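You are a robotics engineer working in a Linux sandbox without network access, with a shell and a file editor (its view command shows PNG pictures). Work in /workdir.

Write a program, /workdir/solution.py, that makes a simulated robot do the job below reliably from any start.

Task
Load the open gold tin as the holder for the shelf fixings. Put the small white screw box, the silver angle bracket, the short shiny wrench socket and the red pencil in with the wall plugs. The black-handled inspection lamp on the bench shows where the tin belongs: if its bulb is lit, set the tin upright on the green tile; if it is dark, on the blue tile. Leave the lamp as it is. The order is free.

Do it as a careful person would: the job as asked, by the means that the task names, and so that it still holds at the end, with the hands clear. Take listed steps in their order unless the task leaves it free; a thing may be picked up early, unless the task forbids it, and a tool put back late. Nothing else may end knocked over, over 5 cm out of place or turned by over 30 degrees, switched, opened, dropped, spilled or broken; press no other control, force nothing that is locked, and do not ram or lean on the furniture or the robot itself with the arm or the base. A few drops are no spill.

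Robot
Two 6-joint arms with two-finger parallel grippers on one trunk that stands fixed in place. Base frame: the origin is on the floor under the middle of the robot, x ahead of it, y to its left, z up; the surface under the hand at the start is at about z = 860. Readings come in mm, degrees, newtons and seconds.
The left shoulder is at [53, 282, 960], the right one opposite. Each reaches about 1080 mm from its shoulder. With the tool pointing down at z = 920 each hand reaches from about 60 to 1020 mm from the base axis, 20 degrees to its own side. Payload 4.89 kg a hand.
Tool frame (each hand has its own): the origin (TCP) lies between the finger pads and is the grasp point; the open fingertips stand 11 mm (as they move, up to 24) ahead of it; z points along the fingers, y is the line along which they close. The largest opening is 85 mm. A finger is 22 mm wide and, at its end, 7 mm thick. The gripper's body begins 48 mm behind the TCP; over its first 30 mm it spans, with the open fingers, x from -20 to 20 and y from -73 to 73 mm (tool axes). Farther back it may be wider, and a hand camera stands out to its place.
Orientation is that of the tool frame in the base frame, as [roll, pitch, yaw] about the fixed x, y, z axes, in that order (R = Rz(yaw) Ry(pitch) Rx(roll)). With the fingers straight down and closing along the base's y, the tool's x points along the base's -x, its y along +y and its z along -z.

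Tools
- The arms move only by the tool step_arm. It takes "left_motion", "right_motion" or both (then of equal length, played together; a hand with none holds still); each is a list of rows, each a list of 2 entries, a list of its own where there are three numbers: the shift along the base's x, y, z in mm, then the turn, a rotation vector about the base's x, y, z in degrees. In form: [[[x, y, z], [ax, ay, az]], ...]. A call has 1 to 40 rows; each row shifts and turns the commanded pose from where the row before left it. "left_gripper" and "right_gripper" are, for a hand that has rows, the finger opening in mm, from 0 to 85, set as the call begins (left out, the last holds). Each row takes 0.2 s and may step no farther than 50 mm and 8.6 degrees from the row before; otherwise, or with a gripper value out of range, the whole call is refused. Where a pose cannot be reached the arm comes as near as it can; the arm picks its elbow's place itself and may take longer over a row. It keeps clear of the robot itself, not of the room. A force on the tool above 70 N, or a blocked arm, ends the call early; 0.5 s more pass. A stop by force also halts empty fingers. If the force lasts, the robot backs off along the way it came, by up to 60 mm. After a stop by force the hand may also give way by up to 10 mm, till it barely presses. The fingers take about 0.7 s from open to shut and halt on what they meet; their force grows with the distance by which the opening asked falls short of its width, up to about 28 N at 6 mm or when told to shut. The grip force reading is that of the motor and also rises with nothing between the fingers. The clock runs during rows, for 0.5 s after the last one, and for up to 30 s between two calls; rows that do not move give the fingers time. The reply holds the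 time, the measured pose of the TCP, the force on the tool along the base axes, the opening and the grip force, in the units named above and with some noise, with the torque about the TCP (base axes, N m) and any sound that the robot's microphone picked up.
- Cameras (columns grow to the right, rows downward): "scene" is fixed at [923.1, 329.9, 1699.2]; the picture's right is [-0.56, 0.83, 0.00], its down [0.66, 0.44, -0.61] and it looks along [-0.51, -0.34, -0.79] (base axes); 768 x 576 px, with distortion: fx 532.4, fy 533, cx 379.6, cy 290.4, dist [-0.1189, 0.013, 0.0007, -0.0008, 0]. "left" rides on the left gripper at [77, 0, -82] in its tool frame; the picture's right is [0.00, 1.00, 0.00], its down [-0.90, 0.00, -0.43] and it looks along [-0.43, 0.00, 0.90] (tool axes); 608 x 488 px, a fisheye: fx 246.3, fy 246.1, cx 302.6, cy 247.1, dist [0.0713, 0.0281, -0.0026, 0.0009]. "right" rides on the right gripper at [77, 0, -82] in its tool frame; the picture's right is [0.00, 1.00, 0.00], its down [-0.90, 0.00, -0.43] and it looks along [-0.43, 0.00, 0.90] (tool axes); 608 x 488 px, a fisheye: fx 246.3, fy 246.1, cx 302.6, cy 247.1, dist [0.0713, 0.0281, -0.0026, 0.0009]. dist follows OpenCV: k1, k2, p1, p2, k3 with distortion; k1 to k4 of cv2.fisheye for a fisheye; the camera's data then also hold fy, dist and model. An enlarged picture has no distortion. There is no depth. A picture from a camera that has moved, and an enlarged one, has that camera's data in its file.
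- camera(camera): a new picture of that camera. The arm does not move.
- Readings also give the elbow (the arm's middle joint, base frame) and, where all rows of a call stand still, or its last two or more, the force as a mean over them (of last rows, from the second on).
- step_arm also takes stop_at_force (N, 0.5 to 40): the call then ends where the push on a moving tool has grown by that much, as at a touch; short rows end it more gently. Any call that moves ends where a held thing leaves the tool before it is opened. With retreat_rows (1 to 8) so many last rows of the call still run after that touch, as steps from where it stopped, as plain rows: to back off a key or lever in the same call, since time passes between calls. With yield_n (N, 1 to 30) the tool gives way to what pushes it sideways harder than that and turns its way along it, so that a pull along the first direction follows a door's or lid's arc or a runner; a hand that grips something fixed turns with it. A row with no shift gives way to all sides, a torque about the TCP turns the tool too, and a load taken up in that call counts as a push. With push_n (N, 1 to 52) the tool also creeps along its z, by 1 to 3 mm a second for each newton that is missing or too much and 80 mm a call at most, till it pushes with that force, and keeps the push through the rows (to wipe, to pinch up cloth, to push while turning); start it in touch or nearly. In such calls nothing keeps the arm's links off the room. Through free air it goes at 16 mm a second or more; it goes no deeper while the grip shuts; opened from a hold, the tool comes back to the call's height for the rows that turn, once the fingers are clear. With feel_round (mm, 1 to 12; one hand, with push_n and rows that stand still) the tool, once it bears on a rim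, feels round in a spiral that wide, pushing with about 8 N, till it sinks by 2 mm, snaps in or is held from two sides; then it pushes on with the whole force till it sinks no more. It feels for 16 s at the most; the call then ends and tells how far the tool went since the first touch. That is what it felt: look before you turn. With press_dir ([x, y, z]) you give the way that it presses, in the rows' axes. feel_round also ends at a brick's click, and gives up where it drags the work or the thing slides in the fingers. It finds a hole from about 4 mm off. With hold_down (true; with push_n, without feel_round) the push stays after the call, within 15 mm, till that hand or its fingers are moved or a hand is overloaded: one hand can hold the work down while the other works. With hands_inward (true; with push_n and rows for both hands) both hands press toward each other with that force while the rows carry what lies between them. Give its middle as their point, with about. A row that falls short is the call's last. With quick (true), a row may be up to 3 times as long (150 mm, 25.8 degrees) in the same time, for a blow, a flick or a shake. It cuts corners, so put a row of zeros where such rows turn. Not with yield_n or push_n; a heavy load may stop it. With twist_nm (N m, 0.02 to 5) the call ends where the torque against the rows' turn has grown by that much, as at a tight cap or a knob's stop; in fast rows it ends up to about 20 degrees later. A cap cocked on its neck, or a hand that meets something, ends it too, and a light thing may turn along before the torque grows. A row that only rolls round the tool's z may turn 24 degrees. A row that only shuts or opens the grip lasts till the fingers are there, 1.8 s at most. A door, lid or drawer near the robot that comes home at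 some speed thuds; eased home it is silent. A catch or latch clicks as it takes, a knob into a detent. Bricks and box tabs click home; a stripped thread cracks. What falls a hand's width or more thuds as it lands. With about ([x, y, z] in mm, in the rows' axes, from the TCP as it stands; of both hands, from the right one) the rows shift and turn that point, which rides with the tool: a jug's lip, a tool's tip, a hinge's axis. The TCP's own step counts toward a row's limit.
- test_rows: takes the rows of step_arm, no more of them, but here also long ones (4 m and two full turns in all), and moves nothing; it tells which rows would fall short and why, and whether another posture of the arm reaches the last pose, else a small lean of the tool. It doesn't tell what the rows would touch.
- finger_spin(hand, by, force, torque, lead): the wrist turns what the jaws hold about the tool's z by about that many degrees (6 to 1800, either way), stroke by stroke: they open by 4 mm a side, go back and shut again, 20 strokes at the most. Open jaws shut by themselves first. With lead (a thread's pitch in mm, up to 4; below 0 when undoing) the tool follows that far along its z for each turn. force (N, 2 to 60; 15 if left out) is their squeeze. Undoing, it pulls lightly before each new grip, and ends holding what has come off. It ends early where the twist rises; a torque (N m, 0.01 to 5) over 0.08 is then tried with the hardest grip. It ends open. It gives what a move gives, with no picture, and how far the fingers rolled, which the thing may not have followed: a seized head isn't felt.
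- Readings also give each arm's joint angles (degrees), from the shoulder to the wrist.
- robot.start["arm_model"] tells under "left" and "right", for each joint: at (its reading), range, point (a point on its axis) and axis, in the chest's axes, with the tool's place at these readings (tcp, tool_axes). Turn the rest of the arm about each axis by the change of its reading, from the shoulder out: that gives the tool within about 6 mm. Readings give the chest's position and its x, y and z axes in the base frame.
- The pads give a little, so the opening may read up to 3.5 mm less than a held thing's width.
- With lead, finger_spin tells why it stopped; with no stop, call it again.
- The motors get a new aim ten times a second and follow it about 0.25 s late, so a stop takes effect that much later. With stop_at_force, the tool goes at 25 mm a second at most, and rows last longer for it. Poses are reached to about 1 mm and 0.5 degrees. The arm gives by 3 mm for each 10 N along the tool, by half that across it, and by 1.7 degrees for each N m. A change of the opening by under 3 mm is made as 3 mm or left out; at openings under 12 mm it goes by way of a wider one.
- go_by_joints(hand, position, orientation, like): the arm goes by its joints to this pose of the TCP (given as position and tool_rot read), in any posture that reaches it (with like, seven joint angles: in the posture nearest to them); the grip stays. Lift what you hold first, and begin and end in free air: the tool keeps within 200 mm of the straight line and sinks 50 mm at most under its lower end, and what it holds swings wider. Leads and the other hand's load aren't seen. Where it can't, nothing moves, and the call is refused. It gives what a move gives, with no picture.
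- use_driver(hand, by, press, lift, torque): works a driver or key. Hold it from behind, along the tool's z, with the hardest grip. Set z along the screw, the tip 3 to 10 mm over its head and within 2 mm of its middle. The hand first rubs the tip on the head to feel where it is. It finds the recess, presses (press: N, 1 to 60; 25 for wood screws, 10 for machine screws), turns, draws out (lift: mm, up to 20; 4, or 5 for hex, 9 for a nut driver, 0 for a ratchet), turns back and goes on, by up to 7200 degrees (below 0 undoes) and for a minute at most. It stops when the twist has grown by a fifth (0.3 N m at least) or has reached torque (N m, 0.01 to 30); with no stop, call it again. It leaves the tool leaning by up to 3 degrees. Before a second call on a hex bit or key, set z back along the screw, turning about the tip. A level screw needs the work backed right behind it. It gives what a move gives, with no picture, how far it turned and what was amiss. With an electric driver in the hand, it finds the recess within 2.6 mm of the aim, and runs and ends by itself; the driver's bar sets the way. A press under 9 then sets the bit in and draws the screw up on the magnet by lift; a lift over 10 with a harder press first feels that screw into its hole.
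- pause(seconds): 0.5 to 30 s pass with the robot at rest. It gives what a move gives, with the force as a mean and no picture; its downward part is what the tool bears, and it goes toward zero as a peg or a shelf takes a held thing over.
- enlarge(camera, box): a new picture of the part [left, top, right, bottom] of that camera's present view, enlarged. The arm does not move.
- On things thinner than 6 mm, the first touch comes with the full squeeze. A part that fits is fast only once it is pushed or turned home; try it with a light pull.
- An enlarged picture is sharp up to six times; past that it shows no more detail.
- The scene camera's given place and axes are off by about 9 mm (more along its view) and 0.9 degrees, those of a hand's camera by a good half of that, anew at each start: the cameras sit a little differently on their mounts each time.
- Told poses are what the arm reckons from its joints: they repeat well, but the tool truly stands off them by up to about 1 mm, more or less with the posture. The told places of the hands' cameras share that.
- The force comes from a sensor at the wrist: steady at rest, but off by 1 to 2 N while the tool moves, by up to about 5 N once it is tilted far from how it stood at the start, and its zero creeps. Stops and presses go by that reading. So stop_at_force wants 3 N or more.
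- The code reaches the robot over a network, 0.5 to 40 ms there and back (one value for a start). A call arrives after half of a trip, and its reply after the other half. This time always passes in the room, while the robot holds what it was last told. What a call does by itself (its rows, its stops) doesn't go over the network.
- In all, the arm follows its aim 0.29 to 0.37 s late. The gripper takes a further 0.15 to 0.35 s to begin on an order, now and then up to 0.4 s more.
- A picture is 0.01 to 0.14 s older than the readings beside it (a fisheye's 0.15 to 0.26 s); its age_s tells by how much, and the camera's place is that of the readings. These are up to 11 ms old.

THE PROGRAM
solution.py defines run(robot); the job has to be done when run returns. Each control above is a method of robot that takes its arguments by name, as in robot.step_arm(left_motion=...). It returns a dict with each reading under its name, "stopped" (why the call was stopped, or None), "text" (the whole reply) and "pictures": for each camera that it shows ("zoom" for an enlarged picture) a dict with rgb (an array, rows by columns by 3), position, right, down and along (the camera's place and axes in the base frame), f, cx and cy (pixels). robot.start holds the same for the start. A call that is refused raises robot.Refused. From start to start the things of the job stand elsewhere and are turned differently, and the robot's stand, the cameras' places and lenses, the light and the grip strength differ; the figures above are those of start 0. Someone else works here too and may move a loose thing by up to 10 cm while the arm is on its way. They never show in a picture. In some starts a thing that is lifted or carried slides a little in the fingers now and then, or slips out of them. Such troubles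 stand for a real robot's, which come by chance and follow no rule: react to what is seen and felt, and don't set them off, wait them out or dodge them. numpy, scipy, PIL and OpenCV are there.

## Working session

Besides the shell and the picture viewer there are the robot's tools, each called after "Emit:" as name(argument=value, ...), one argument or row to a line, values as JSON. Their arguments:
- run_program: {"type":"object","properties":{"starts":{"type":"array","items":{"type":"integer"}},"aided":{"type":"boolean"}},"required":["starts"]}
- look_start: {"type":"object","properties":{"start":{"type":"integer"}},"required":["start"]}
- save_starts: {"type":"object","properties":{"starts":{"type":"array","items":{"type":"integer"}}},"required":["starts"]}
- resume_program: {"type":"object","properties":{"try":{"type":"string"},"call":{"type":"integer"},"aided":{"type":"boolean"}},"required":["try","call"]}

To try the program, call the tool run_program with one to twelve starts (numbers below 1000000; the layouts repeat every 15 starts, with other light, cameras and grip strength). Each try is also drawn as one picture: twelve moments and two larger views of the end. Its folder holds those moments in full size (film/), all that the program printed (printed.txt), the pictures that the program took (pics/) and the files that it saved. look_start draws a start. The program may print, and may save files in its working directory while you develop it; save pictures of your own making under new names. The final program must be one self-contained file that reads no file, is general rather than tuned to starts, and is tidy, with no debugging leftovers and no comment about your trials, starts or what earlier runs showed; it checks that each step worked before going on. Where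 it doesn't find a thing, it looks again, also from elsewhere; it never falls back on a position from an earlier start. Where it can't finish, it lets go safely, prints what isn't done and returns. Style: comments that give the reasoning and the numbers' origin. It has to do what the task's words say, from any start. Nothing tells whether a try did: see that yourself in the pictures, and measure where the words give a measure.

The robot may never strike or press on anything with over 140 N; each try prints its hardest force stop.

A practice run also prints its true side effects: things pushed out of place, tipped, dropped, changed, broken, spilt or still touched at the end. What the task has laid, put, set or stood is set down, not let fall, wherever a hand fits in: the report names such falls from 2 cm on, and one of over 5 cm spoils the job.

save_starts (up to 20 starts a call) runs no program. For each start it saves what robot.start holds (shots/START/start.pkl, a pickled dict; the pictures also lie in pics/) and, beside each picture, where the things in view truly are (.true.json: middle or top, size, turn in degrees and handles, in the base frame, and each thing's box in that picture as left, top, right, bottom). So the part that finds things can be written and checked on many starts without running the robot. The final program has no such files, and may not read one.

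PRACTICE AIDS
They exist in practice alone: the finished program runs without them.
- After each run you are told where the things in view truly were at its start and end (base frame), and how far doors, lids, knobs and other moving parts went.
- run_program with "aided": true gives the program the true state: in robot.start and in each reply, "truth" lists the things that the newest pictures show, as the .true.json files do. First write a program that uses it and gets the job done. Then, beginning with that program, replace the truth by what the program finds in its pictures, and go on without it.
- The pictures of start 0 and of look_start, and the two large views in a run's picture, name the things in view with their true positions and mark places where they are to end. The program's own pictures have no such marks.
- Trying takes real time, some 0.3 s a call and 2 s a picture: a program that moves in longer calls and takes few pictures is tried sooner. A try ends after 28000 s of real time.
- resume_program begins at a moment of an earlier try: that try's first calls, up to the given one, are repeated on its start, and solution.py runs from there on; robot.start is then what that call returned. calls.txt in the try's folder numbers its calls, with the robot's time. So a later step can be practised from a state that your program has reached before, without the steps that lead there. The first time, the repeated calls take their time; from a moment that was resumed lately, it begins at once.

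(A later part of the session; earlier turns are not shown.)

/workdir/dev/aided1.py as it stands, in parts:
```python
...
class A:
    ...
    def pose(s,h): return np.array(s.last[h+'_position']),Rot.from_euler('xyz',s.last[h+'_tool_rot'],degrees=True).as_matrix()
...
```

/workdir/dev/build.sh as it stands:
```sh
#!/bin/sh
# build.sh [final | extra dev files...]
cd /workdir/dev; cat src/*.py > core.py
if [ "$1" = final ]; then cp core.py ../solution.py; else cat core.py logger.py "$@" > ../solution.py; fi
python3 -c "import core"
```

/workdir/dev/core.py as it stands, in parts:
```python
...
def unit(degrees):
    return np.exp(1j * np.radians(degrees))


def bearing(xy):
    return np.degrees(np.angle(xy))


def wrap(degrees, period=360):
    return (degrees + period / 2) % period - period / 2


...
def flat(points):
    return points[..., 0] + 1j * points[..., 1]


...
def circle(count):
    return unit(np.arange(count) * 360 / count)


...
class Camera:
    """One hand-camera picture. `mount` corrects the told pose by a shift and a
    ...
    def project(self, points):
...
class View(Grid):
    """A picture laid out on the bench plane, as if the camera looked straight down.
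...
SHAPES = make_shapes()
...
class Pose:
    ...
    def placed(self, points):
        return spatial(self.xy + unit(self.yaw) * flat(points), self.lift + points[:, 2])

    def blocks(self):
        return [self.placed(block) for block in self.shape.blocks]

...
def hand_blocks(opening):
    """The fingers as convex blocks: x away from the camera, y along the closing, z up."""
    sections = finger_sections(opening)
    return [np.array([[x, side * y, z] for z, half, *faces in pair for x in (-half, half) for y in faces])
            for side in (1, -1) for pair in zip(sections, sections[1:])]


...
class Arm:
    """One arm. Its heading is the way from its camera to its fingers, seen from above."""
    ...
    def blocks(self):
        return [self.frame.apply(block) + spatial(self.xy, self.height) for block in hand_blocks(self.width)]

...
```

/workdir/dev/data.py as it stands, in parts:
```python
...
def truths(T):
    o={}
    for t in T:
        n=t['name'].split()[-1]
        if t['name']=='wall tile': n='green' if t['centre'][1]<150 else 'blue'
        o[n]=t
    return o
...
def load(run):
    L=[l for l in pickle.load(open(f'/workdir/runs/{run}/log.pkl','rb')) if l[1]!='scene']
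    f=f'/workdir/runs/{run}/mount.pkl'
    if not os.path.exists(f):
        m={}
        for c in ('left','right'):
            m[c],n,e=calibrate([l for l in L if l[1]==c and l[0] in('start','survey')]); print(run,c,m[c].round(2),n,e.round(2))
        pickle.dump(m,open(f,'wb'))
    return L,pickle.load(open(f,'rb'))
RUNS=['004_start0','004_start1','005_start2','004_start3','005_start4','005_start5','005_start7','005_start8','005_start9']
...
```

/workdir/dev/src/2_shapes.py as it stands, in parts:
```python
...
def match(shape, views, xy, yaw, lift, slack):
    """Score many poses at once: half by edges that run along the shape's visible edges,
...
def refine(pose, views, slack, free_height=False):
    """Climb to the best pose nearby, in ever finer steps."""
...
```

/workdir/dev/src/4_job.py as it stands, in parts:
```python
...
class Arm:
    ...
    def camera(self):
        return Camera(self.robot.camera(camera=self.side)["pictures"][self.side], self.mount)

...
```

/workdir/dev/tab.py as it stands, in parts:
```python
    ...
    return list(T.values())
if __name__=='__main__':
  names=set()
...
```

```bash
cd /workdir; cut -c1-190 runs/006_start0/out.txt
```

```text
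    #1 3s r 399.6,-480.1 z289.8 h0 F[-0.6, 0.2, -0.1] w85.2 g0   
    #2 5s l 689.5,179.7 z269.7 h0 F[-0.3, 0.1, -0.5] w85.2 g0   
    #3 pic left
    #4 8s l 420.1,200.5 z269.8 h0 F[0.1, -0.2, -0.7] w85.2 g0   
    #5 pic left
    #6 11s l 500.7,200.3 z220.5 h80 F[-0.9, 0.4, 0.0] w85.2 g0   
    #7 pic left
    #8 17s l 500.8,50.6 z221.0 h-80 F[-0.3, 0.4, -0.4] w85.2 g0   
    #9 pic left
  calibrate([. . .]) -> [ 3.   -2.88 -8.53 -0.16  0.41 -0.56] 3s
    #10 23s l 399.4,479.8 z289.8 h-0 F[-0.3, -0.7, -0.8] w85.2 g0   
    #11 26s r 570.1,-229.4 z300.3 h0 F[-0.3, 0.3, 0.2] w85.2 g0   
    #12 pic right
    #13 28s r 379.6,-250.4 z270.2 h0 F[0.3, 0.5, 0.5] w85.2 g0   
    #14 pic right
    #15 32s r 431.0,-299.6 z219.5 h-80 F[-0.4, -0.1, -0.3] w85.2 g0   
    #16 pic right
    #17 37s r 430.9,-130.5 z219.5 h80 F[-0.4, -0.3, -0.2] w85.2 g0   
    #18 pic right
  calibrate([. . .]) -> [ 1.98  0.43  5.25 -0.26  0.11  0.19] 2s
  bench_front([. . .]) -> . 0s
  sightings(tin) -> [<tin 533,26 y85 l0 s0.58 E2.2/1/t0> <tin 533,26 y85 l0 s0.58 E2.4/1/t0> <tin 533,26 y85 l0 s0.58 E2.4/1/t0>] 2s
  sightings(lamp) -> [<lamp 875,-240 y11 l0 s0.61 E5.0/0/t0> <lamp 874,-240 y-0 l0 s0.61 E4.0/-0/t0> <lamp 874,-240 y-0 l0 s0.61 E4.0/-0/t0>] 0s
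  sightings(green tile) -> [<green tile 394,-288 y47 l0 s0.93 E0.4/-0/t0> <green tile 394,-288 y47 l0 s0.93 E0.4/-0/t0> <green tile 394,-288 y47 l0 s0.93 E0.4/-0/t0>] 0s
  sightings(blue tile) -> [<blue tile 438,382 y0 l0 s0.74 E3.4/0/t0> <blue tile 438,382 y0 l0 s0.74 E3.4/0/t0>] 0s
  sightings(screw box) -> [<screw box 360,50 y142 l0 s0.75 E0.5/0/t0> <screw box 361,50 y52 l0 s0.62 E0.5/-90/t0>] 0s
  sightings(pencil) -> [<pencil 650,205 y5 l0 s0.87 E0.5/-0/t0> <pencil 650,205 y5 l0 s0.87 E0.5/-0/t0> <pencil 650,205 y5 l0 s0.87 E0.3/0/t0>] 0s
  sightings(socket) -> [<socket 410,120 y2 l0 s0.62 E1.1/-0/t0>] 0s
  sightings(bracket) -> [<bracket 406,-59 y89 l0 s0.61 E1.1/-1/t0>] 1s
  sightings(lamp) -> [<lamp 875,-240 y11 l0 s0.61 E5.0/0/t0> <lamp 874,-240 y-0 l0 s0.61 E4.0/-0/t0> <lamp 874,-240 y-0 l0 s0.61 E4.0/-0/t0>] 0s
    #19 48s r 594.7,-239.9 z290.2 h-0 F[0.3, 1.1, -0.3] w85.2 g0   
    #20 pic right
    #21 pic zoom
  bulb_is_lit(.) -> True 0s
The lamp is lit: the tin belongs on the green tile.
    #22 50s r 400.2,-479.7 z290.5 h-0 F[0.3, 0.1, -0.3] w85.2 g0   
    #23 54s l 609.3,25.5 z185.8 h-0 F[-0.4, 0.2, 0.3] w85.2 g0   
    #24 pic left
  sightings(tin) -> [<tin 533,28 y84 l0 s0.73 E1.6/-0/t0> <tin 533,28 y84 l0 s0.73 E1.6/-0/t0> <tin 533,28 y84 l0 s0.73 E1.6/-0/t0>] 0s
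    #25 56s l 726.4,205.4 z184.3 h-0 F[-0.8, -0.5, -0.5] w85.2 g0   
    #26 pic left
  sightings(pencil) -> [<pencil 649,205 y5 l0 s0.96 E1.4/-0/t0> <pencil 649,205 y5 l0 s0.96 E1.4/-0/t0> <pencil 649,205 y5 l0 s0.96 E1.4/-0/t0>] 0s
    #27 pic zoom
  sightings(pencil) -> [<pencil 650,206 y4 l0 s0.98 E0.8/-1/t0> <pencil 650,206 y4 l0 s0.98 E0.8/-1/t0> <pencil 635,204 y6 l0 s0.81 E14.6/1/t0>] 0s
  plan_grasp(<pencil 650,206 y4 l0 s0.98 E0.8/-1/t0>) -> G(658,206 h4 z26 o24 room40) 0s
    #28 58s l 658.2,206.7 z150.2 h4 F[0.5, -0.5, 0.0] w50.4 g0   
    #29 61s l 658.3,206.3 z114.9 h4 F[-0.3, -0.6, 0.0] w50.4 g0   
    #30 pic left
  refine in reach_down <pencil 649,205 y5 l0 s0.97 E1.4/0/t0> shift 2.1
    #31 62s l 658.3,206.3 z114.9 h4 F[0.0, -0.7, -0.1] w24.4 g0   
    #32 67s l 658.6,206.1 z26.1 h4 F[-0.2, -0.7, 0.3] w24.4 g0   
    #33 68s l 658.6,206.1 z26.3 h4 F[0.0, -0.5, 0.7] w13.9 g28   
    #34 70s l 658.3,205.9 z125.8 h4 F[-0.1, -0.1, -0.9] w13.9 g28   pencil[-8, -1, -23] y-175 t0
  plan_place(<pencil -8,-0 y0 l-26 s0.98 E689.2/-5/t0>) -> [540,33 398.8] 0s
    #35 73s l 539.8,32.4 z127.0 h38 F[-0.1, 0.0, -0.5] w13.9 g28   pencil[-7, -5, -25] y-142 t1
    #36 pic left
  sightings(tin) -> [<tin 534,28 y85 l0 s0.73 E1.6/1/t0> <tin 534,28 y-5 l0 s0.72 E1.5/1/t0> <tin 534,28 y-5 l0 s0.72 E1.5/1/t0>] 0s
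    #37 78s l 539.3,33.0 z39.5 h39 F[-0.1, -0.1, 1.4] w13.9 g28 TOUCH  pencil[-6, -5, -24] y-141 t1
    #38 79s l 539.2,33.1 z39.5 h39 F[-0.2, -0.3, 0.6] w22.1 g0   
    #39 81s l 539.7,33.2 z185.5 h39 F[-0.8, -0.1, -0.8] w22.1 g0   
    #40 83s l 611.0,29.0 z184.7 h0 F[-0.3, -0.4, -0.2] w84.8 g0   
    #41 pic left
  sightings(tin) -> [<tin 534,26 y83 l0 s0.69 E1.6/-1/t0> <tin 533,26 y-7 l0 s0.68 E2.0/-1/t0> <tin 506,28 y0 l0 s0.32 E28.8/6/t0>] 0s
    #42 85s l 437.8,49.9 z184.5 h0 F[0.6, -0.2, -0.1] w84.8 g0   
    #43 pic left
  sightings(screw box) -> [<screw box 360,50 y143 l0 s0.80 E0.5/1/t0> <screw box 360,50 y143 l0 s0.80 E0.5/1/t0> <screw box 358,47 y52 l0 s0.60 E4.3/90/t0>] 0s
    #44 pic zoom
  sightings(screw box) -> [<screw box 361,50 y143 l0 s0.99 E0.6/1/t0> <screw box 361,50 y143 l0 s0.99 E0.6/1/t0> <screw box 364,51 y53 l0 s0.46 E2.7/-89/t0>] 0s
  plan_grasp(<screw box 361,50 y143 l0 s0.99 E0.6/1/t0>) -> G(361,50 h-37 z43 o78 room19) 0s
    #45 88s l 360.0,50.1 z150.4 h-37 F[0.3, 0.2, -0.6] w78.0 g0   
    #46 90s l 361.0,50.4 z115.5 h-37 F[-0.6, -0.4, -0.2] w78.0 g0   
    #47 pic left
  refine in reach_down <screw box 361,50 y143 l0 s0.94 E0.2/1/t0> shift 0.8
    #48 91s l 361.0,50.4 z115.6 h-37 F[-0.3, -0.4, -0.3] w78.0 g0   
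    #49 95s l 361.3,49.9 z43.5 h-37 F[0.1, 0.3, -0.4] w78.0 g0   
    #50 98s l 361.3,49.8 z43.7 h-37 F[-0.1, 0.0, 0.5] w60.0 g28   
    #51 100s l 361.1,50.3 z143.4 h-37 F[0.1, -0.4, -2.5] w60.0 g27   screw [0, 0, -17] y143 t1
  plan_place(<screw box 0,0 y-180 l-44 s0.99 E364.4/37/t1>) -> [557,-7 308.3] 0s
    #52 102s l 557.2,-6.1 z143.1 h-52 F[-0.5, -0.4, -2.5] w60.0 g28   screw [0, 0, -18] y128 t0
    #53 pic left
  sightings(tin) -> [<tin 534,26 y-6 l0 s0.78 E1.2/0/t0> <tin 534,26 y86 l0 s0.77 E1.2/2/t0> <tin 534,26 y86 l0 s0.77 E1.2/2/t0>] 0s
    #54 107s l 557.8,-6.5 z55.0 h-52 F[-0.7, 0.0, -0.8] w60.0 g28 TOUCH  screw [0, 0, -18] y128 t0
    #55 108s l 557.8,-6.5 z55.1 h-52 F[-0.9, 0.2, 0.1] w68.4 g0   
    #56 110s l 557.3,-6.4 z184.8 h-52 F[-0.3, -0.6, -0.7] w68.4 g0   
    #57 113s l 611.3,26.3 z185.1 h-0 F[-0.5, -0.3, -0.1] w85.2 g0   
    #58 pic left
  sightings(tin) -> [<tin 534,27 y83 l0 s0.71 E1.1/-1/t0> <tin 534,27 y83 l0 s0.71 E1.1/-1/t0> <tin 534,27 y83 l0 s0.71 E1.1/-1/t0>] 0s
    #59 115s l 441.3,119.8 z184.7 h0 F[0.3, 0.0, -0.7] w85.2 g0   
    #60 pic left
  sightings(socket) -> [<socket 413,120 y-10 l0 s0.75 E2.4/-0/t0>] 0s
    #61 pic zoom
  sightings(socket) -> [<socket 410,120 y6 l0 s0.77 E0.7/0/t0>] 0s
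  plan_grasp(<socket 410,120 y6 l0 s0.77 E0.7/0/t0>) -> G(410,120 h-24 z40 o44 room40) 0s
    #62 117s l 410.8,120.2 z149.7 h-24 F[0.5, -0.2, -0.1] w50.4 g0   
    #63 120s l 410.6,120.7 z115.1 h-24 F[-0.5, 0.2, -0.1] w50.4 g0   
    #64 pic left
  refine in reach_down <socket 410,119 y6 l0 s0.54 E1.3/0/t0> shift 1.5
    #65 121s l 410.5,120.7 z115.2 h-24 F[-0.4, 0.0, -0.1] w44.4 g0   
    #66 125s l 410.9,120.6 z39.9 h-24 F[-0.3, 0.2, 0.7] w44.4 g0   
    #67 127s l 411.0,120.6 z40.1 h-24 F[0.0, 0.0, 0.8] w25.9 g29   
    #68 129s l 410.5,120.6 z140.2 h-24 F[-0.3, -0.9, -1.1] w25.9 g28   socket[0, -1, -22] y-110 t1
  plan_place(<socket 0,0 y-330 l-40 s0.77 E428.2/-0/t1>) -> [527,73 638.3] 0s
    #69 132s l 527.5,73.1 z139.3 h-82 F[-0.4, -0.6, -0.6] w25.6 g27   socket[0, 0, -22] y-166 t1
    #70 pic left
  sightings(tin) -> [<tin 534,24 y87 l0 s0.63 E3.2/3/t0> <tin 534,24 y87 l0 s0.63 E3.2/3/t0> <tin 534,23 y-2 l0 s0.62 E3.6/4/t0>] 0s
    #71 137s l 527.2,71.5 z51.0 h-82 F[-0.2, 0.2, 0.5] w25.6 g28 TOUCH  socket[1, 0, -22] y-166 t1
    #72 139s l 527.1,71.4 z51.0 h-82 F[-0.1, 0.0, -0.3] w34.0 g0   socket[530, 75, 885] y-146 t20
    #73 141s l 527.0,71.5 z184.9 h-82 F[-0.1, -0.1, -1.2] w34.0 g0   
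    #74 144s l 611.9,24.3 z184.6 h0 F[-0.5, 0.0, 0.1] w85.2 g0   
    #75 pic left
  sightings(tin) -> [<tin 534,28 y84 l0 s0.74 E1.6/-0/t0> <tin 534,28 y84 l0 s0.74 E1.6/-0/t0> <tin 534,28 y84 l0 s0.74 E1.6/-0/t0>] 0s
    #76 146s l 437.5,-59.4 z186.0 h-0 F[0.6, -0.2, 0.1] w85.2 g0   
    #77 pic left
  sightings(bracket) -> [<bracket 405,-59 y90 l0 s0.74 E1.8/0/t0> <bracket 406,-60 y270 l0 s0.59 E0.4/-180/t0> <bracket 502,-50 y-4 l0 s0.46 E96.9/-94/t0>] 0s
    #78 pic zoom
  sightings(bracket) -> [<bracket 406,-60 y90 l0 s0.96 E0.7/0/t0> <bracket 405,-59 y90 l0 s0.96 E1.0/0/t0> <bracket 405,-61 y272 l0 s0.70 E1.0/-178/t0>] 0s
  plan_grasp(<bracket 406,-60 y90 l0 s0.96 E0.7/0/t0>) -> G(406,-74 h-90 z38 o36 room21) 0s
    #79 150s l 404.9,-75.4 z149.0 h-90 F[-0.3, -0.1, 0.5] w50.4 g0   
    #80 153s l 405.7,-73.9 z115.5 h-90 F[-0.4, 0.0, 0.0] w50.4 g0   
    #81 pic left
  refine in reach_down <bracket 406,-60 y90 l0 s0.90 E0.6/0/t0> shift 0.8
    #82 154s l 405.6,-73.9 z115.5 h-90 F[-0.5, -0.3, -0.3] w36.4 g0   
    #83 158s l 406.1,-74.3 z38.0 h-90 F[0.2, -0.3, 0.1] w36.4 g0   
    #84 160s l 406.1,-74.3 z38.0 h-90 F[0.0, -0.1, 0.3] w18.0 g28   
    #85 162s l 406.1,-74.5 z137.9 h-90 F[-0.5, -0.3, -1.5] w18.0 g28   bracke[0, 14, -18] y90 t1
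  plan_place(<bracket -15,-0 y-180 l-38 s0.96 E425.3/90/t1>) -> [497,39 323.8] 0s
    #86 165s l 496.2,38.7 z137.4 h-36 F[0.1, 0.1, -0.4] w18.0 g28   bracke[-11, 8, -18] y144 t0
    #87 pic left
  sightings(tin) -> [<tin 536,26 y81 l0 s0.62 E1.0/-3/t0> <tin 536,26 y-9 l0 s0.62 E1.5/-3/t0> <tin 535,26 y82 l0 s0.61 E1.4/-2/t0>] 0s
    #88 170s l 498.2,39.1 z49.0 h-36 F[0.1, -0.8, 1.1] w18.0 g27 TOUCH  bracke[-11, 9, -18] y144 t0
    #89 171s l 498.1,39.2 z49.0 h-36 F[-0.2, -0.6, -0.5] w25.9 g0   bracke[484, 47, 891] y144 t6
    #90 173s l 498.2,39.3 z184.5 h-36 F[0.2, -0.3, -0.8] w25.9 g0   bracke[463, 24, 873] y140 t90
    #91 175s l 612.9,26.5 z185.4 h-0 F[-0.3, -0.3, -0.6] w85.2 g0   
    #92 pic left
  sightings(tin) -> [<tin 534,27 y84 l0 s0.71 E1.5/-0/t0> <tin 534,27 y84 l0 s0.71 E1.5/-0/t0> <tin 534,27 y-6 l0 s0.71 E1.0/0/t0>] 0s
    #93 179s l 400.1,479.7 z289.5 h0 F[0.4, -0.6, 0.1] w85.2 g0   
    #94 181s r 471.2,-287.7 z184.6 h-0 F[-0.2, 0.1, 0.0] w85.2 g0   
    #95 pic right
  sightings(green tile) -> [<green tile 394,-288 y47 l0 s0.93 E0.4/-0/t0> <green tile 394,-288 y47 l0 s0.93 E0.4/-0/t0> <green tile 394,-288 y47 l0 s0.93 E0.4/-0/t0>] 0s
    #96 184s r 610.2,26.6 z185.7 h-0 F[0.3, -0.5, -0.7] w85.2 g0   
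    #97 pic right
  sightings(tin) -> [<tin 535,26 y84 l0 s0.73 E1.0/-0/t0> <tin 535,26 y84 l0 s0.73 E1.0/-0/t0> <tin 509,29 y-4 l0 s0.30 E26.0/2/t0>] 0s
  plan_tin_grasp(<tin 535,26 y84 l0 s0.73 E1.0/-0/t0>) -> G(504,-54 h-10 z72 o21 room12) 0s
    #98 186s r 503.5,-54.4 z150.4 h-9 F[0.4, 0.1, -0.2] w50.4 g0   
    #99 189s r 504.3,-53.6 z117.9 h-9 F[0.2, 0.4, 0.6] w49.9 g0   
    #100 pic right
  refine in reach_down <tin 536,28 y83 l0 s0.58 E1.6/-1/t0> shift 3.1
    #101 191s r 504.3,-53.6 z117.9 h-9 F[0.1, 0.4, 0.7] w21.1 g0   
    #102 194s r 503.7,-53.5 z71.8 h-10 F[0.0, 0.2, 0.2] w21.1 g0   
    #103 195s r 504.0,-53.6 z71.9 h-10 F[1.2, -0.4, -0.4] w6.8 g28   tin[29, 78, -33] y175 t0
    #104 196s r 503.9,-53.8 z113.7 h-10 F[0.2, 0.1, -5.9] w6.0 g27   tin[20, 81, -35] y-178 t1
    #105 pic right
    #106 200s r 362.9,-368.7 z113.9 h-10 F[0.0, 0.5, -5.4] w6.0 g27   tin[20, 82, -34] y-178 t1
    #107 pic right
    #108 203s r 363.3,-368.4 z78.9 h-10 F[-0.8, -2.7, 2.1] w6.0 g27   tin[21, 82, -33] y-178 t0
    #109 205s r 363.1,-368.5 z79.0 h-10 F[0.6, 0.1, -0.1] w20.8 g0   
    #110 206s r 363.0,-368.4 z182.3 h-10 F[-0.6, 0.1, -0.4] w20.8 g0   
    #111 208s r 361.3,-287.7 z184.8 h-0 F[-0.2, -0.3, 0.0] w84.8 g0   
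    #112 pic right
    #113 210s r 470.5,-138.3 z184.6 h0 F[0.1, 0.2, 0.0] w84.8 g0   
    #114 pic right
    #115 213s r 400.4,-480.3 z290.0 h0 F[0.4, 0.4, -0.4] w84.8 g0   
```

View /workdir/runs/006_start0/film.png

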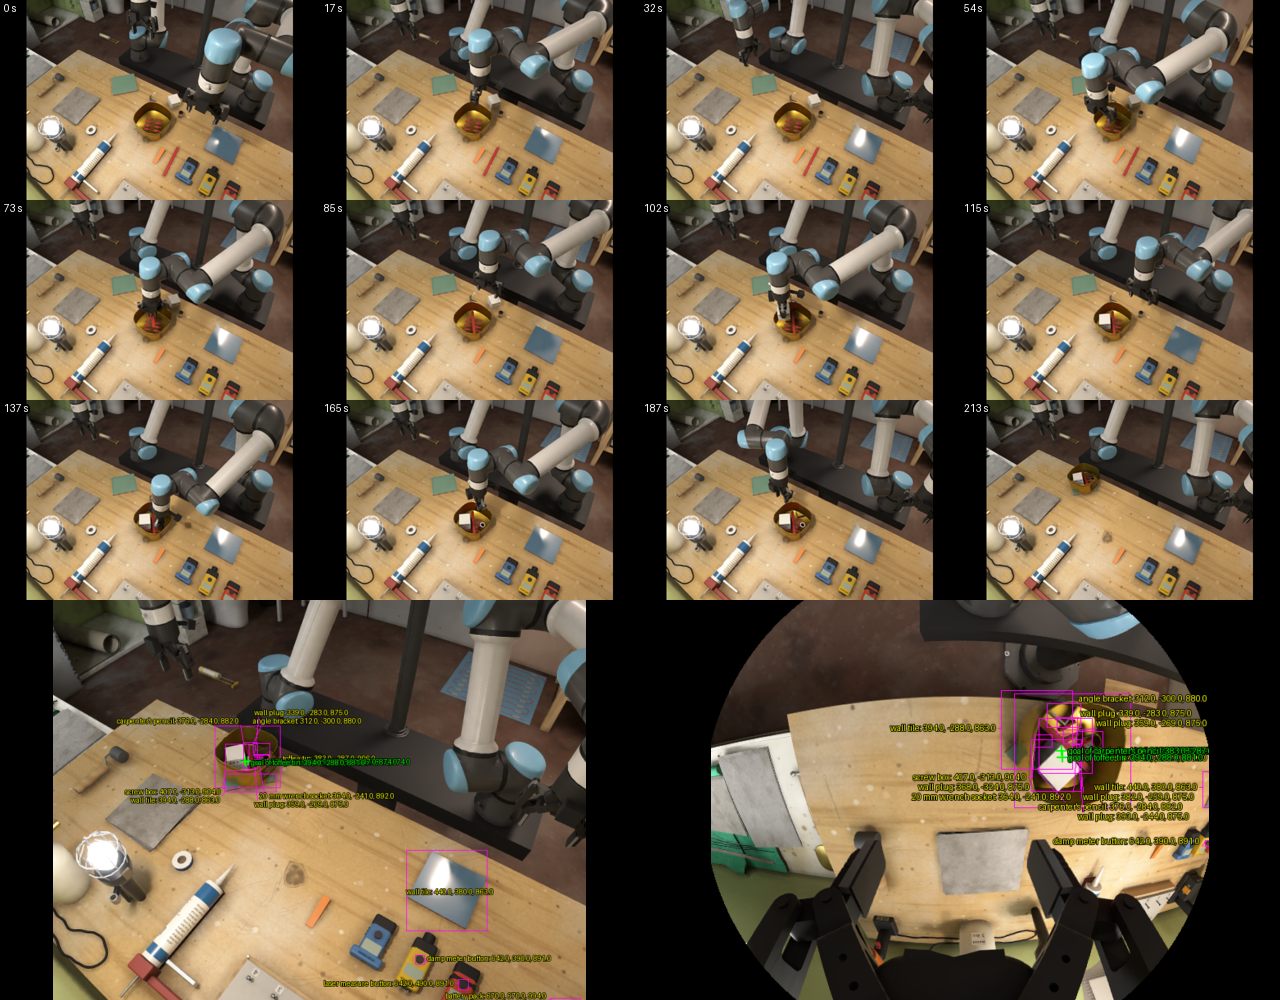

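```bash
cd /workdir/dev; cat > lg.py <<'E'
import pickle, cv2, numpy as np, sys, glob
from core import *
def load(run):
    L={}
    for n,c,p,T,st,mount,front in pickle.load(open(f'/workdir/runs/{run}/log.pkl','rb')):
        p=dict(p); p['png']=p['rgb']; L[n]=dict(n=n,cam=c,pic=p,T=T,st=st,mount=mount,front=front)
    return L
def pic(l):
    p=dict(l['pic']); p['rgb']=cv2.imdecode(p['png'],1); return p
class _R: pass
def arm(l):
    r=_R(); r.start=l['st']; a=Arm(r,l['cam']); a.mount=l['mount']; return a
def view(l):
    return View(Camera(pic(l),l['mount']),arm(l).blocks(),l['front'])
def tpose(l,name):
    t=l['T'][name]; s=SHAPES[name][0]
    return Pose(s,complex(*t['centre'][:2]),t['yaw'],t['centre'][2]-860-s.height/2)
def draw(l,poses=(),img=None,col=(0,255,0)):
    p=pic(l); c=Camera(p,l['mount']); im=p['rgb'].copy() if img is None else img
    for q in poses:
        for u in c.project(q.placed(q.shape.points)): cv2.circle(im,(int(round(u[0])),int(round(u[1]))),1,col,-1)
    return im
def sheet(ims,out,cols=3,scale=1):
    ims=[cv2.resize(i,(608,488)) if i.shape[:2]!=(488,608) else i for i in ims]
    while len(ims)%cols: ims.append(ims[0]*0)
    m=np.vstack([np.hstack(ims[i:i+cols]) for i in range(0,len(ims),cols)])
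    cv2.imwrite(out,cv2.resize(m,None,fx=scale,fy=scale,interpolation=cv2.INTER_AREA)[...,::-1])
if __name__=='__main__':
    L=load(sys.argv[1]); ims=[]
    for n in sys.argv[4:]:
        im=pic(L[int(n)])['rgb'].copy(); cv2.putText(im,n,(5,25),0,0.8,(0,255,255),2); ims.append(im)
    sheet(ims,'m0.png',int(sys.argv[2]),float(sys.argv[3]))
E
python3 lg.py 006_start0 3 0.8 36 53 70 87 97 100 105 107 112
```

```text
(no output)
```

View /workdir/dev/m0.png

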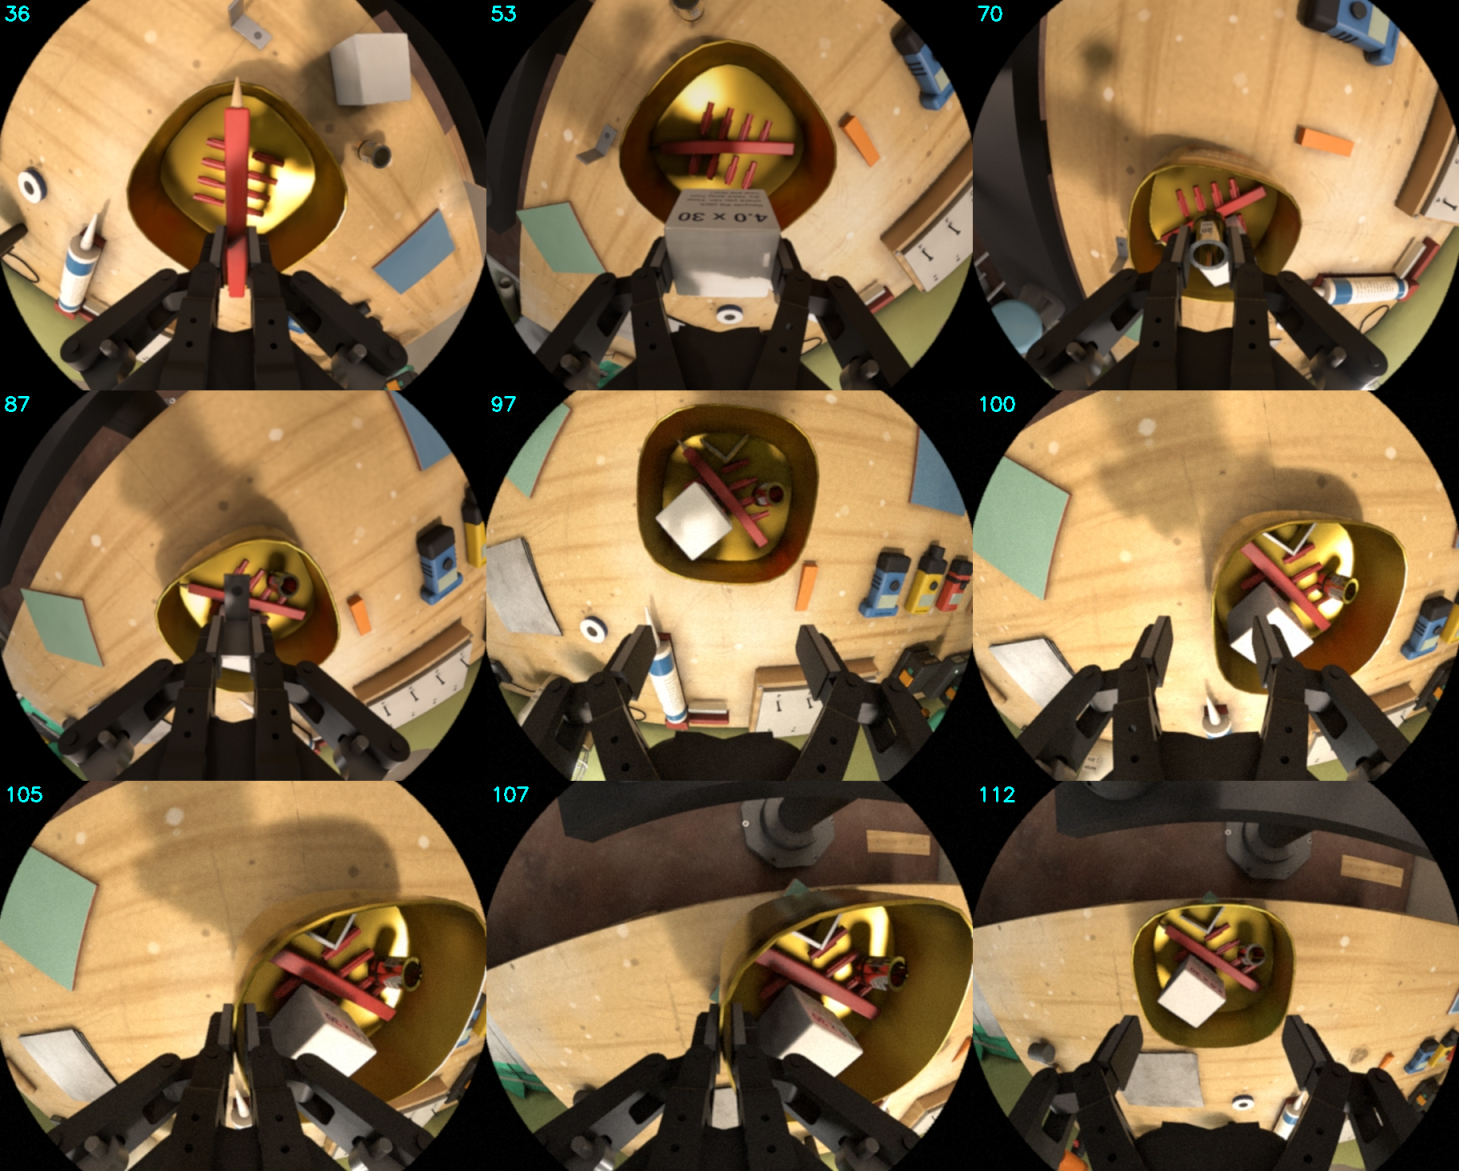

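```bash
cd /workdir/dev; cat t9.py | head -20; cat data.py | head -30; python3 - <<'E'
import json,glob,numpy as np
for s in range(15):
    T={}
    for f in glob.glob(f'/workdir/shots/{s}/pics/*.true.json')+glob.glob(f'/workdir/shots/{s}/*.true.json'):
        d=json.load(open(f)); d=d if isinstance(d,list) else d.get('things',d)
        for t in d:
            n=t['name']; c=t.get('centre') or t.get('middle')
            if n=='wall tile': n='green' if c[1]<150 else 'blue'
            T[n]=t
    print(s,' '.join('%s %s'%(k.split()[-1],[int(v) for v in T[k]['centre'][:2]]) for k in T if k in('toffee tin','green','blue','screw box','angle bracket','20 mm wrench socket',"carpenter's pencil")))
    if s==0: print([(k,[int(v) for v in T[k]['centre']],[int(v) for v in T[k]['size']]) for k in T if 'caul' in k or 'seal' in k or 'cart' in k or 'tape' in k or 'vinyl' in k or 'gun' in k])
E
```

```text
import pickle,sys,time
from core import *
from data import load,RUNS,truths
import core
def mk(l,mount,front):
    tag,c,p,T,st=l
    R=Rotation.from_euler('xyz',st[c+'_tool_rot'],degrees=True).as_matrix()@np.diag([-1,1,-1])
    return View(Camera(p,mount),[b@R.T+st[c+'_position']-[0,0,860] for b in hand_blocks(st[c+'_width'])],front)
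for run in RUNS[int(sys.argv[1])::2]:
    L,M=load(run); S=[l for l in L if l[0]=='survey']; T=truths(S[-1][3])
    j=Job.__new__(Job); j.known={}; j.fallen={}
    j.front=bench_front([mk(l,M[l[1]],0) for l in S]); V=[mk(l,M[l[1]],j.front) for l in S]; out=[]; t0=time.time()
    for name in ("tin", "lamp", *TILES, "screw box", "pencil", "socket", "bracket","socket","bracket"):
        if name in j.known: j.fallen[name]=0
        F=j.sightings(name,V,least=0); j.known[name]=F[0]; t=T.get(name.split()[0 if 'tile' in name else -1])
        bad=[p for p in F if abs(p.xy-F[0].xy)>60]
        out.append('%s %.2f e%.1f%s'%(name[:3],F[0].score,abs(F[0].xy-complex(*t['centre'][:2])) if t else -1,'|%.2f@%d,%d'%(bad[0].score,bad[0].xy.real,bad[0].xy.imag) if bad and bad[0].score>.33 else ''))
    print(run[4:],j.front,' '.join(out),'%.0fs'%(time.time()-t0))
import pickle,numpy as np,cv2,os,importlib,sys
import see
from see import *
def mkview(l,mount,front=0):
    tag,c,p,T,st=l
    R=Rotation.from_euler('xyz',st[c+'_tool_rot'],degrees=True).as_matrix()@np.diag([-1,1,-1])
    return View(Camera(p,mount),[b@R.T+st[c+'_position'] for b in hand_blocks(st[c+'_width'])],front)
def truths(T):
    o={}
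    for t in T:
        n=t['name'].split()[-1]
        if t['name']=='wall tile': n='green' if t['centre'][1]<150 else 'blue'
        o[n]=t
    return o
def bench_matches(first, second, reach):
    grid = Grid((first.foot + second.foot) / 2 + 280 * np.array([-1 - 1j, 1 + 1j]), 1.4)
    places = grid.places()
    grain, wood = [], True
    for view in (first, second):
        rgb, _ = view.camera.sample(spatial(places, BENCH))
        red, green, blue = cv2.split(np.log(blur(rgb.astype(np.float32), 1) + 6))
        grain.append(green + blue - blur(green + blue, 5))
        wood = wood & view.seen[view.index(places)] & (abs(red - green - 0.18) < 0.2) & (abs(green - blue - 0.37) < 0.2) & (green > 4.3)
    half = 10
    border = half + reach
    usable = cv2.erode(wood.astype(np.uint8), np.ones((2 * half + 5,) * 2, np.uint8))
    usable[:border] = usable[-border - 1:] = usable[:, :border] = usable[:, -border - 1:] = 0
    marks = cv2.goodFeaturesToTrack(grain[0], 100, 0.005, 12, mask=usable, blockSize=7)
    pairs = []
    for j, i in [] if marks is None else marks[:, 0].astype(int):
0 box [361, 50] tin [535, 27] bracket [406, -60] socket [411, 120] pencil [650, 205] green [394, -288] blue [440, 380]
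[]
1 box [527, 223] tin [489, 57] bracket [382, -255] socket [347, 130] pencil [691, 42] green [559, -173]
2 box [265, 62] tin [420, 10] bracket [495, -117] socket [285, 155] pencil [436, 244] green [310, -297]
3 box [636, 55] tin [394, 31] bracket [321, -360] socket [386, 247] pencil [787, 115] green [461, -320]
4 box [496, 266] tin [473, 51] bracket [330, -43] socket [343, 215] pencil [805, 267] green [427, -200] blue [440, 430]
5 box [488, -15] tin [322, -78] bracket [301, -367] socket [381, 86] pencil [434, 214] green [490, -270]
6 box [384, 273] tin [452, 102] bracket [470, -309] socket [319, 159] pencil [690, 261] green [426, -143] blue [440, 430]
7 box [467, 273] tin [330, 105] bracket [330, -158] socket [332, 295] pencil [755, 172] green [454, -172] blue [390, 430]
8 box [412, 217] tin [532, -14] bracket [474, -335] socket [353, -19] pencil [771, 208] green [540, -220] blue [440, 380]
9 box [431, 238] tin [427, 28] bracket [499, -132] socket [524, 165] pencil [634, 175] green [394, -292]
10 box [310, 78] tin [481, 15] bracket [396, -127] socket [458, 226] pencil [726, 295] green [331, -278]
11 box [328, 225] tin [450, 65] bracket [260, -186] socket [275, 335] pencil [704, 247] green [400, -165] blue [390, 430]
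12 box [464, 183] tin [486, -79] bracket [335, -208] socket [289, 77] pencil [694, 187] green [355, -339]
13 box [426, 181] tin [547, -11] bracket [518, -147] socket [551, 272] pencil [737, 199] green [377, -324] blue [440, 380]
14 box [394, 146] tin [403, -48] bracket [350, -404] socket [280, 109] pencil [686, 24] green [490, -270]
```

```bash
cd /workdir/dev; cat >> src/2_shapes.py <<'E'

def held_pose(expected, view):
    """Where a held thing truly is. Between the pads it can only slide along or down;
    the expected pose stands unless another fits clearly better."""
    shape = expected.shape
    heading = bearing(flat(view.camera.axes[:, 1]))
    reach = min(shape.radius, 60) // 3 * 3
    along, down = (axis.ravel() for axis in np.meshgrid(np.arange(-reach, reach + 1, 3), np.arange(0, 31, 3)))
    xy, lift = expected.xy + along * unit(heading), expected.lift - np.minimum(down, shape.height)
    best = match(shape, [view], xy, expected.yaw, lift, 5).argmax()
    starts = (expected, replace(expected, xy=xy[best], lift=lift[best]))
    seen = max((refine(start, [view], 5, free_height=True) for start in starts), key=lambda pose: pose.score)
    return seen
E
./build.sh; cat > t10.py <<'E'
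from lg import *
from data import load as oload, RUNS, truths
def show(tag,v,tp):
    out=[]
    for dx,dz,dy in((0,0,0),(12,0,0),(0,20,0),(0,0,7)):
        h=bearing(flat(v.camera.axes[:,1])); e=replace(tp,xy=tp.xy+dx*unit(h),lift=tp.lift+(dz if tp.shape.height>10 else dz/5),yaw=tp.yaw+dy)
        s0=match(e.shape,[v],np.array([e.xy]),e.yaw,e.lift,1.5)[0]
        p=held_pose(e,v); out.append('%.2f>%.2f e%.1f z%.1f y%.0f'%(s0,p.score,abs(p.xy-tp.xy),p.lift-tp.lift,wrap(p.yaw-tp.yaw,p.shape.period)))
    print(tag,' | '.join(out))
L=load('006_start0')
for n,name in ((36,'pencil'),(53,'screw box'),(70,'socket'),(87,'bracket'),(105,'tin'),(107,'tin')):
    show(name[:6].ljust(6),view(L[n]),tpose(L[n],name))
def mk(l,mount,front):
    tag,c,p,T,st=l
    R=Rotation.from_euler('xyz',st[c+'_tool_rot'],degrees=True).as_matrix()@np.diag([-1,1,-1])
    return View(Camera(p,mount),[b@R.T+st[c+'_position']-[0,0,860] for b in hand_blocks(st[c+'_width'])],front)
for run in RUNS:
    O,M=oload(run)
    for l in O:
        if l[0].startswith('held_'):
            k=l[0][5:]; k={'screw':'box'}.get(k,k); t=truths(l[3]).get(k)
            if not t: print(l[0],'none'); continue
            s=SHAPES[{'box':'screw box'}.get(k,k)][0]
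            show(run[-1]+k[:4].ljust(4)+' t%2d'%t['tilt'],mk(l,M[l[1]],150),Pose(s,complex(*t['centre'][:2]),t['yaw'],t['centre'][2]-860-s.height/2))
E
python3 t10.py
```

```text
pencil 0.55>0.68 e0.8 z-5.4 y-0 | 0.42>0.68 e0.8 z-5.4 y-0 | 0.43>0.64 e2.6 z-4.6 y1 | 0.05>0.65 e1.0 z-2.0 y1
screw  0.54>0.79 e1.4 z-1.1 y1 | 0.09>0.79 e1.4 z-1.1 y1 | 0.13>0.78 e1.6 z-1.2 y1 | 0.38>0.79 e1.9 z-1.6 y0
socket 0.29>0.47 e10.2 z-8.1 y0 | -0.05>0.47 e10.2 z-8.2 y0 | -0.04>0.47 e9.6 z-7.9 y-0 | 0.35>0.47 e10.0 z-8.1 y0
bracke 0.62>0.74 e4.1 z-6.9 y0 | 0.32>0.72 e3.9 z-6.9 y0 | -0.01>0.72 e4.1 z-7.2 y0 | 0.20>0.73 e3.5 z-6.2 y1
tin    0.25>0.40 e5.2 z-10.5 y0 | 0.11>0.41 e2.4 z5.0 y-2 | 0.13>0.39 e4.6 z-10.8 y0 | 0.14>0.41 e1.8 z0.0 y-0
tin    0.30>0.43 e1.1 z-0.6 y-1 | 0.08>0.43 e1.1 z-0.6 y-1 | 0.17>0.42 e1.0 z-3.5 y-1 | 0.21>0.42 e1.1 z-1.1 y-1
0brac t 0 0.44>0.58 e1.4 z-1.2 y1 | 0.10>0.58 e1.4 z-1.2 y1 | 0.03>0.59 e1.1 z-1.0 y1 | 0.33>0.57 e1.1 z-0.8 y1
0penc t 1 0.72>0.91 e0.6 z-6.6 y-0 | 0.56>0.91 e0.6 z-6.6 y-0 | 0.62>0.90 e0.4 z-5.0 y-0 | 0.08>0.89 e0.5 z-5.9 y-1
0sock t 1 0.39>0.57 e9.4 z-7.6 y0 | -0.14>0.57 e9.4 z-7.6 y0 | -0.00>0.57 e9.4 z-7.6 y0 | 0.37>0.57 e10.0 z-8.1 y0
0box  t 0 0.67>0.75 e0.6 z-0.8 y0 | 0.11>0.75 e0.6 z-0.8 y0 | 0.17>0.74 e0.6 z-0.9 y0 | 0.26>0.74 e0.6 z-1.0 y0
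0tin  t 1 0.36>0.36 e4.0 z-9.0 y9 | 0.10>0.36 e0.5 z2.8 y-1 | 0.18>0.39 e1.9 z-10.8 y3 | 0.24>0.38 e5.9 z-17.5 y10
1brac t 1 0.11>0.31 e2.4 z2.4 y-2 | -0.03>0.31 e2.4 z0.2 y-2 | -0.00>0.28 e14.9 z-13.8 y0 | 0.14>0.32 e4.3 z3.4 y-2
1penc t 0 0.89>0.99 e0.4 z-4.4 y0 | 0.71>0.99 e0.4 z-4.4 y0 | 0.69>0.99 e0.1 z-3.6 y0 | 0.08>0.99 e0.2 z-3.2 y0
1sock t 0 0.40>0.58 e1.5 z0.6 y0 | -0.06>0.58 e1.5 z0.6 y0 | -0.06>0.52 e8.0 z-6.9 y0 | 0.41>0.55 e1.4 z-0.6 y-0
1box  t 1 0.48>0.64 e0.6 z-1.0 y1 | 0.00>0.64 e0.6 z-1.0 y1 | 0.07>0.63 e0.8 z-1.4 y0 | 0.20>0.63 e0.6 z-1.2 y-0
1tin  t 1 0.27>0.43 e6.0 z-9.8 y8 | 0.16>0.43 e6.0 z-9.8 y8 | 0.23>0.42 e6.7 z-9.1 y4 | 0.23>0.45 e8.1 z-14.4 y8
2brac t 0 0.14>0.20 e20.3 z-15.5 y6 | -0.04>0.21 e14.2 z-10.1 y3 | -0.00>0.20 e14.2 z-10.0 y6 | 0.06>0.20 e29.0 z-23.4 y5
2penc t 0 0.58>0.91 e2.0 z-10.1 y0 | 0.43>0.91 e2.0 z-10.1 y0 | 0.46>0.92 e1.9 z-10.5 y0 | 0.04>0.90 e1.8 z-8.8 y0
2sock t 0 0.22>0.56 e10.0 z-7.6 y0 | 0.08>0.49 e2.5 z-1.2 y0 | -0.02>0.56 e9.6 z-7.2 y-0 | 0.21>0.56 e8.7 z-6.5 y0
2box  t 1 0.36>0.62 e1.4 z-0.9 y-0 | -0.01>0.62 e1.4 z-0.9 y-0 | 0.08>0.63 e1.5 z-1.0 y-0 | 0.24>0.63 e1.5 z-1.2 y0
2tin  t 1 0.21>0.43 e2.9 z-2.8 y-0 | 0.10>0.43 e2.9 z-2.6 y-0 | 0.21>0.43 e2.4 z-1.8 y-0 | 0.15>0.43 e2.8 z-1.9 y1
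3brac t 1 0.32>0.60 e1.7 z0.9 y1 | 0.07>0.59 e0.8 z0.6 y-5 | 0.04>0.60 e2.1 z-2.2 y4 | 0.17>0.58 e3.1 z-1.9 y4
3penc t 0 0.92>0.98 e1.2 z-0.4 y0 | 0.81>0.98 e0.8 z-0.2 y1 | 0.74>0.98 e0.8 z-0.5 y1 | 0.38>0.98 e0.8 z-1.6 y1
3penc t 1 0.47>0.97 e1.7 z-5.6 y0 | 0.42>0.97 e1.4 z-8.2 y0 | 0.46>0.97 e1.7 z-8.0 y0 | 0.08>0.92 e1.9 z-0.1 y1
3sock t 0 0.19>0.46 e6.9 z-3.0 y0 | -0.02>0.47 e8.3 z-4.6 y0 | -0.07>0.45 e6.7 z-2.5 y0 | 0.18>0.48 e7.3 z-3.8 y-0
3box  t 0 0.10>0.38 e3.8 z-2.1 y0 | -0.00>0.37 e3.9 z-2.5 y1 | 0.04>0.37 e3.5 z-2.2 y1 | 0.10>0.37 e4.1 z-2.5 y0
3box  t 1 0.11>0.42 e3.2 z-1.6 y0 | -0.01>0.42 e3.0 z-0.9 y0 | 0.04>0.42 e2.9 z-0.9 y0 | 0.10>0.43 e2.9 z-0.9 y0
3tin  t 1 0.37>0.49 e5.0 z-7.8 y4 | 0.09>0.48 e2.1 z-4.4 y0 | 0.34>0.46 e3.2 z-6.4 y1 | 0.18>0.49 e2.6 z-5.9 y3
4brac t 0 0.40>0.65 e2.9 z-1.8 y0 | 0.12>0.65 e2.9 z-1.8 y0 | 0.02>0.64 e3.2 z-2.0 y0 | 0.23>0.65 e3.5 z-2.2 y1
4penc t 0 0.97>0.98 e2.1 z-3.4 y0 | 0.90>0.98 e2.0 z-3.5 y0 | 0.97>0.98 e1.2 z-1.1 y0 | 0.33>0.98 e1.9 z-1.9 y-0
4penc t 0 0.97>0.98 e1.0 z1.0 y0 | 0.90>0.98 e1.0 z1.0 y0 | 0.98>0.98 e1.0 z-0.2 y0 | 0.32>0.98 e1.7 z-2.1 y-0
4penc t 0 0.96>0.98 e2.3 z1.1 y0 | 0.91>0.98 e1.6 z6.2 y0 | 0.96>0.98 e1.5 z3.4 y0 | 0.31>0.99 e1.7 z-8.2 y-0
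4sock t 1 0.35>0.48 e1.7 z-1.8 y-0 | -0.09>0.50 e1.2 z-1.2 y0 | 0.04>0.49 e1.2 z-1.8 y-0 | 0.32>0.49 e1.4 z-0.8 y-0
4box  t 0 0.23>0.64 e2.0 z-1.6 y-1 | 0.00>0.64 e2.0 z-1.6 y-1 | 0.07>0.63 e2.0 z-1.4 y-1 | 0.21>0.65 e2.3 z-1.1 y1
4tin  t 1 0.25>0.52 e2.6 z-3.6 y-0 | 0.12>0.50 e2.5 z-3.5 y-0 | 0.18>0.52 e2.4 z-5.1 y0 | 0.25>0.49 e2.4 z-7.5 y1
5brac t 0 0.20>0.32 e12.0 z-11.6 y0 | -0.03>0.32 e12.0 z-11.6 y0 | 0.02>0.32 e12.0 z-11.6 y-1 | 0.15>0.32 e3.8 z-3.4 y1
5penc t 0 0.47>0.84 e2.0 z-11.2 y0 | 0.43>0.84 e2.0 z-11.2 y0 | 0.49>0.83 e1.9 z-4.1 y-0 | 0.04>0.85 e1.8 z-3.8 y-0
5sock t 0 0.31>0.54 e10.5 z-7.8 y-0 | -0.00>0.52 e9.9 z-6.4 y0 | -0.03>0.57 e11.4 z-8.9 y-0 | 0.31>0.54 e10.8 z-8.0 y0
5box  t 0 0.17>0.53 e2.3 z-0.1 y1 | -0.01>0.53 e2.2 z0.2 y1 | 0.07>0.53 e2.7 z-0.4 y1 | 0.13>0.54 e2.3 z0.1 y1
5tin  t 1 0.34>0.47 e2.7 z-6.0 y0 | 0.13>0.47 e2.7 z-6.0 y0 | 0.20>0.43 e3.1 z-4.2 y-4 | 0.23>0.46 e3.1 z-0.4 y-2
7brac t 1 0.27>0.58 e3.2 z-3.8 y2 | 0.04>0.63 e2.6 z-0.4 y2 | -0.03>0.61 e4.3 z-4.8 y2 | 0.12>0.61 e4.0 z-4.1 y2
7penc t 0 0.95>0.98 e1.8 z-2.9 y0 | 0.91>0.98 e2.1 z-2.5 y0 | 0.96>0.98 e2.1 z-2.8 y1 | 0.40>0.98 e1.8 z-0.6 y0
7penc t 0 0.95>0.98 e1.9 z1.8 y0 | 0.91>0.98 e2.2 z1.1 y0 | 0.95>0.98 e1.9 z1.5 y0 | 0.41>0.98 e2.5 z-5.6 y1
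7penc t 0 0.95>0.98 e2.4 z-0.1 y0 | 0.91>0.98 e2.4 z-1.9 y1 | 0.95>0.98 e2.5 z-2.2 y0 | 0.39>0.98 e2.4 z-1.5 y1
7sock t90 0.10>0.31 e7.8 z-2.5 y0 | -0.05>0.31 e8.1 z-8.8 y0 | -0.03>0.28 e12.8 z17.8 y-0 | 0.04>0.30 e7.5 z2.8 y-0
7sock t91 -0.01>0.29 e16.8 z5.9 y-0 | 0.01>0.25 e9.3 z3.1 y0 | -0.06>0.27 e15.1 z3.8 y-0 | -0.11>0.30 e18.7 z7.9 y-0
7box  t 0 0.63>0.68 e0.3 z-0.6 y-1 | 0.01>0.68 e0.5 z-1.0 y0 | 0.20>0.68 e0.4 z-0.6 y-1 | 0.22>0.68 e0.3 z-0.6 y-0
7tin  t 1 0.33>0.55 e2.7 z-0.2 y1 | 0.12>0.55 e2.7 z-0.2 y1 | 0.18>0.58 e3.0 z-3.6 y1 | 0.22>0.57 e3.2 z-7.1 y2
7tin  t 1 0.12>0.40 e2.8 z-0.6 y-1 | 0.10>0.37 e4.1 z-6.8 y-3 | 0.11>0.39 e4.2 z-7.6 y-3 | 0.23>0.42 e2.8 z-3.5 y1
8brac t 0 0.05>0.19 e10.0 z-7.8 y1 | -0.04>0.18 e38.5 z-36.8 y5 | 0.03>0.17 e13.2 z10.1 y-6 | 0.07>0.19 e3.6 z-1.9 y3
8penc t 0 0.53>0.98 e0.9 z-5.4 y0 | 0.43>0.98 e0.7 z-6.4 y0 | 0.46>0.98 e0.8 z-5.6 y0 | 0.09>0.98 e1.0 z-4.9 y0
8sock t 0 0.43>0.58 e7.2 z-5.4 y0 | -0.16>0.58 e7.2 z-5.4 y0 | 0.01>0.57 e7.3 z-5.6 y0 | 0.32>0.59 e6.9 z-5.1 y-0
8box  t 1 0.50>0.59 e0.7 z-0.5 y0 | 0.00>0.59 e0.7 z-0.5 y0 | 0.09>0.59 e0.6 z-0.5 y-0 | 0.34>0.59 e0.7 z-0.8 y0
8tin  t 1 0.34>0.46 e2.8 z-8.4 y1 | 0.11>0.46 e2.8 z-8.4 y1 | 0.18>0.39 e2.1 z-7.0 y-3 | 0.26>0.38 e5.2 z-12.4 y10
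9brac t 0 0.13>0.26 e20.2 z-17.0 y-3 | -0.02>0.26 e20.2 z-17.0 y-3 | 0.07>0.20 e7.0 z-3.4 y2 | 0.09>0.25 e23.1 z-19.9 y-1
9penc t 0 0.41>0.93 e2.8 z-7.9 y0 | 0.42>0.92 e2.6 z-6.6 y0 | 0.56>0.92 e2.8 z-6.8 y0 | 0.10>0.92 e2.5 z-6.9 y0
9sock t 1 0.16>0.51 e10.7 z-7.9 y0 | 0.05>0.52 e10.3 z-7.5 y-0 | 0.02>0.51 e9.8 z-6.8 y-0 | 0.21>0.51 e10.0 z-7.2 y-0
9box  t 0 0.11>0.57 e1.4 z0.8 y2 | 0.01>0.57 e1.3 z0.8 y1 | 0.05>0.57 e1.6 z0.0 y-0 | 0.18>0.57 e1.6 z0.2 y0
9tin  t 1 0.25>0.46 e1.6 z-2.1 y-1 | 0.12>0.44 e2.1 z-12.4 y4 | 0.15>0.42 e1.8 z-6.4 y-2 | 0.22>0.46 e1.8 z-5.0 y1
```

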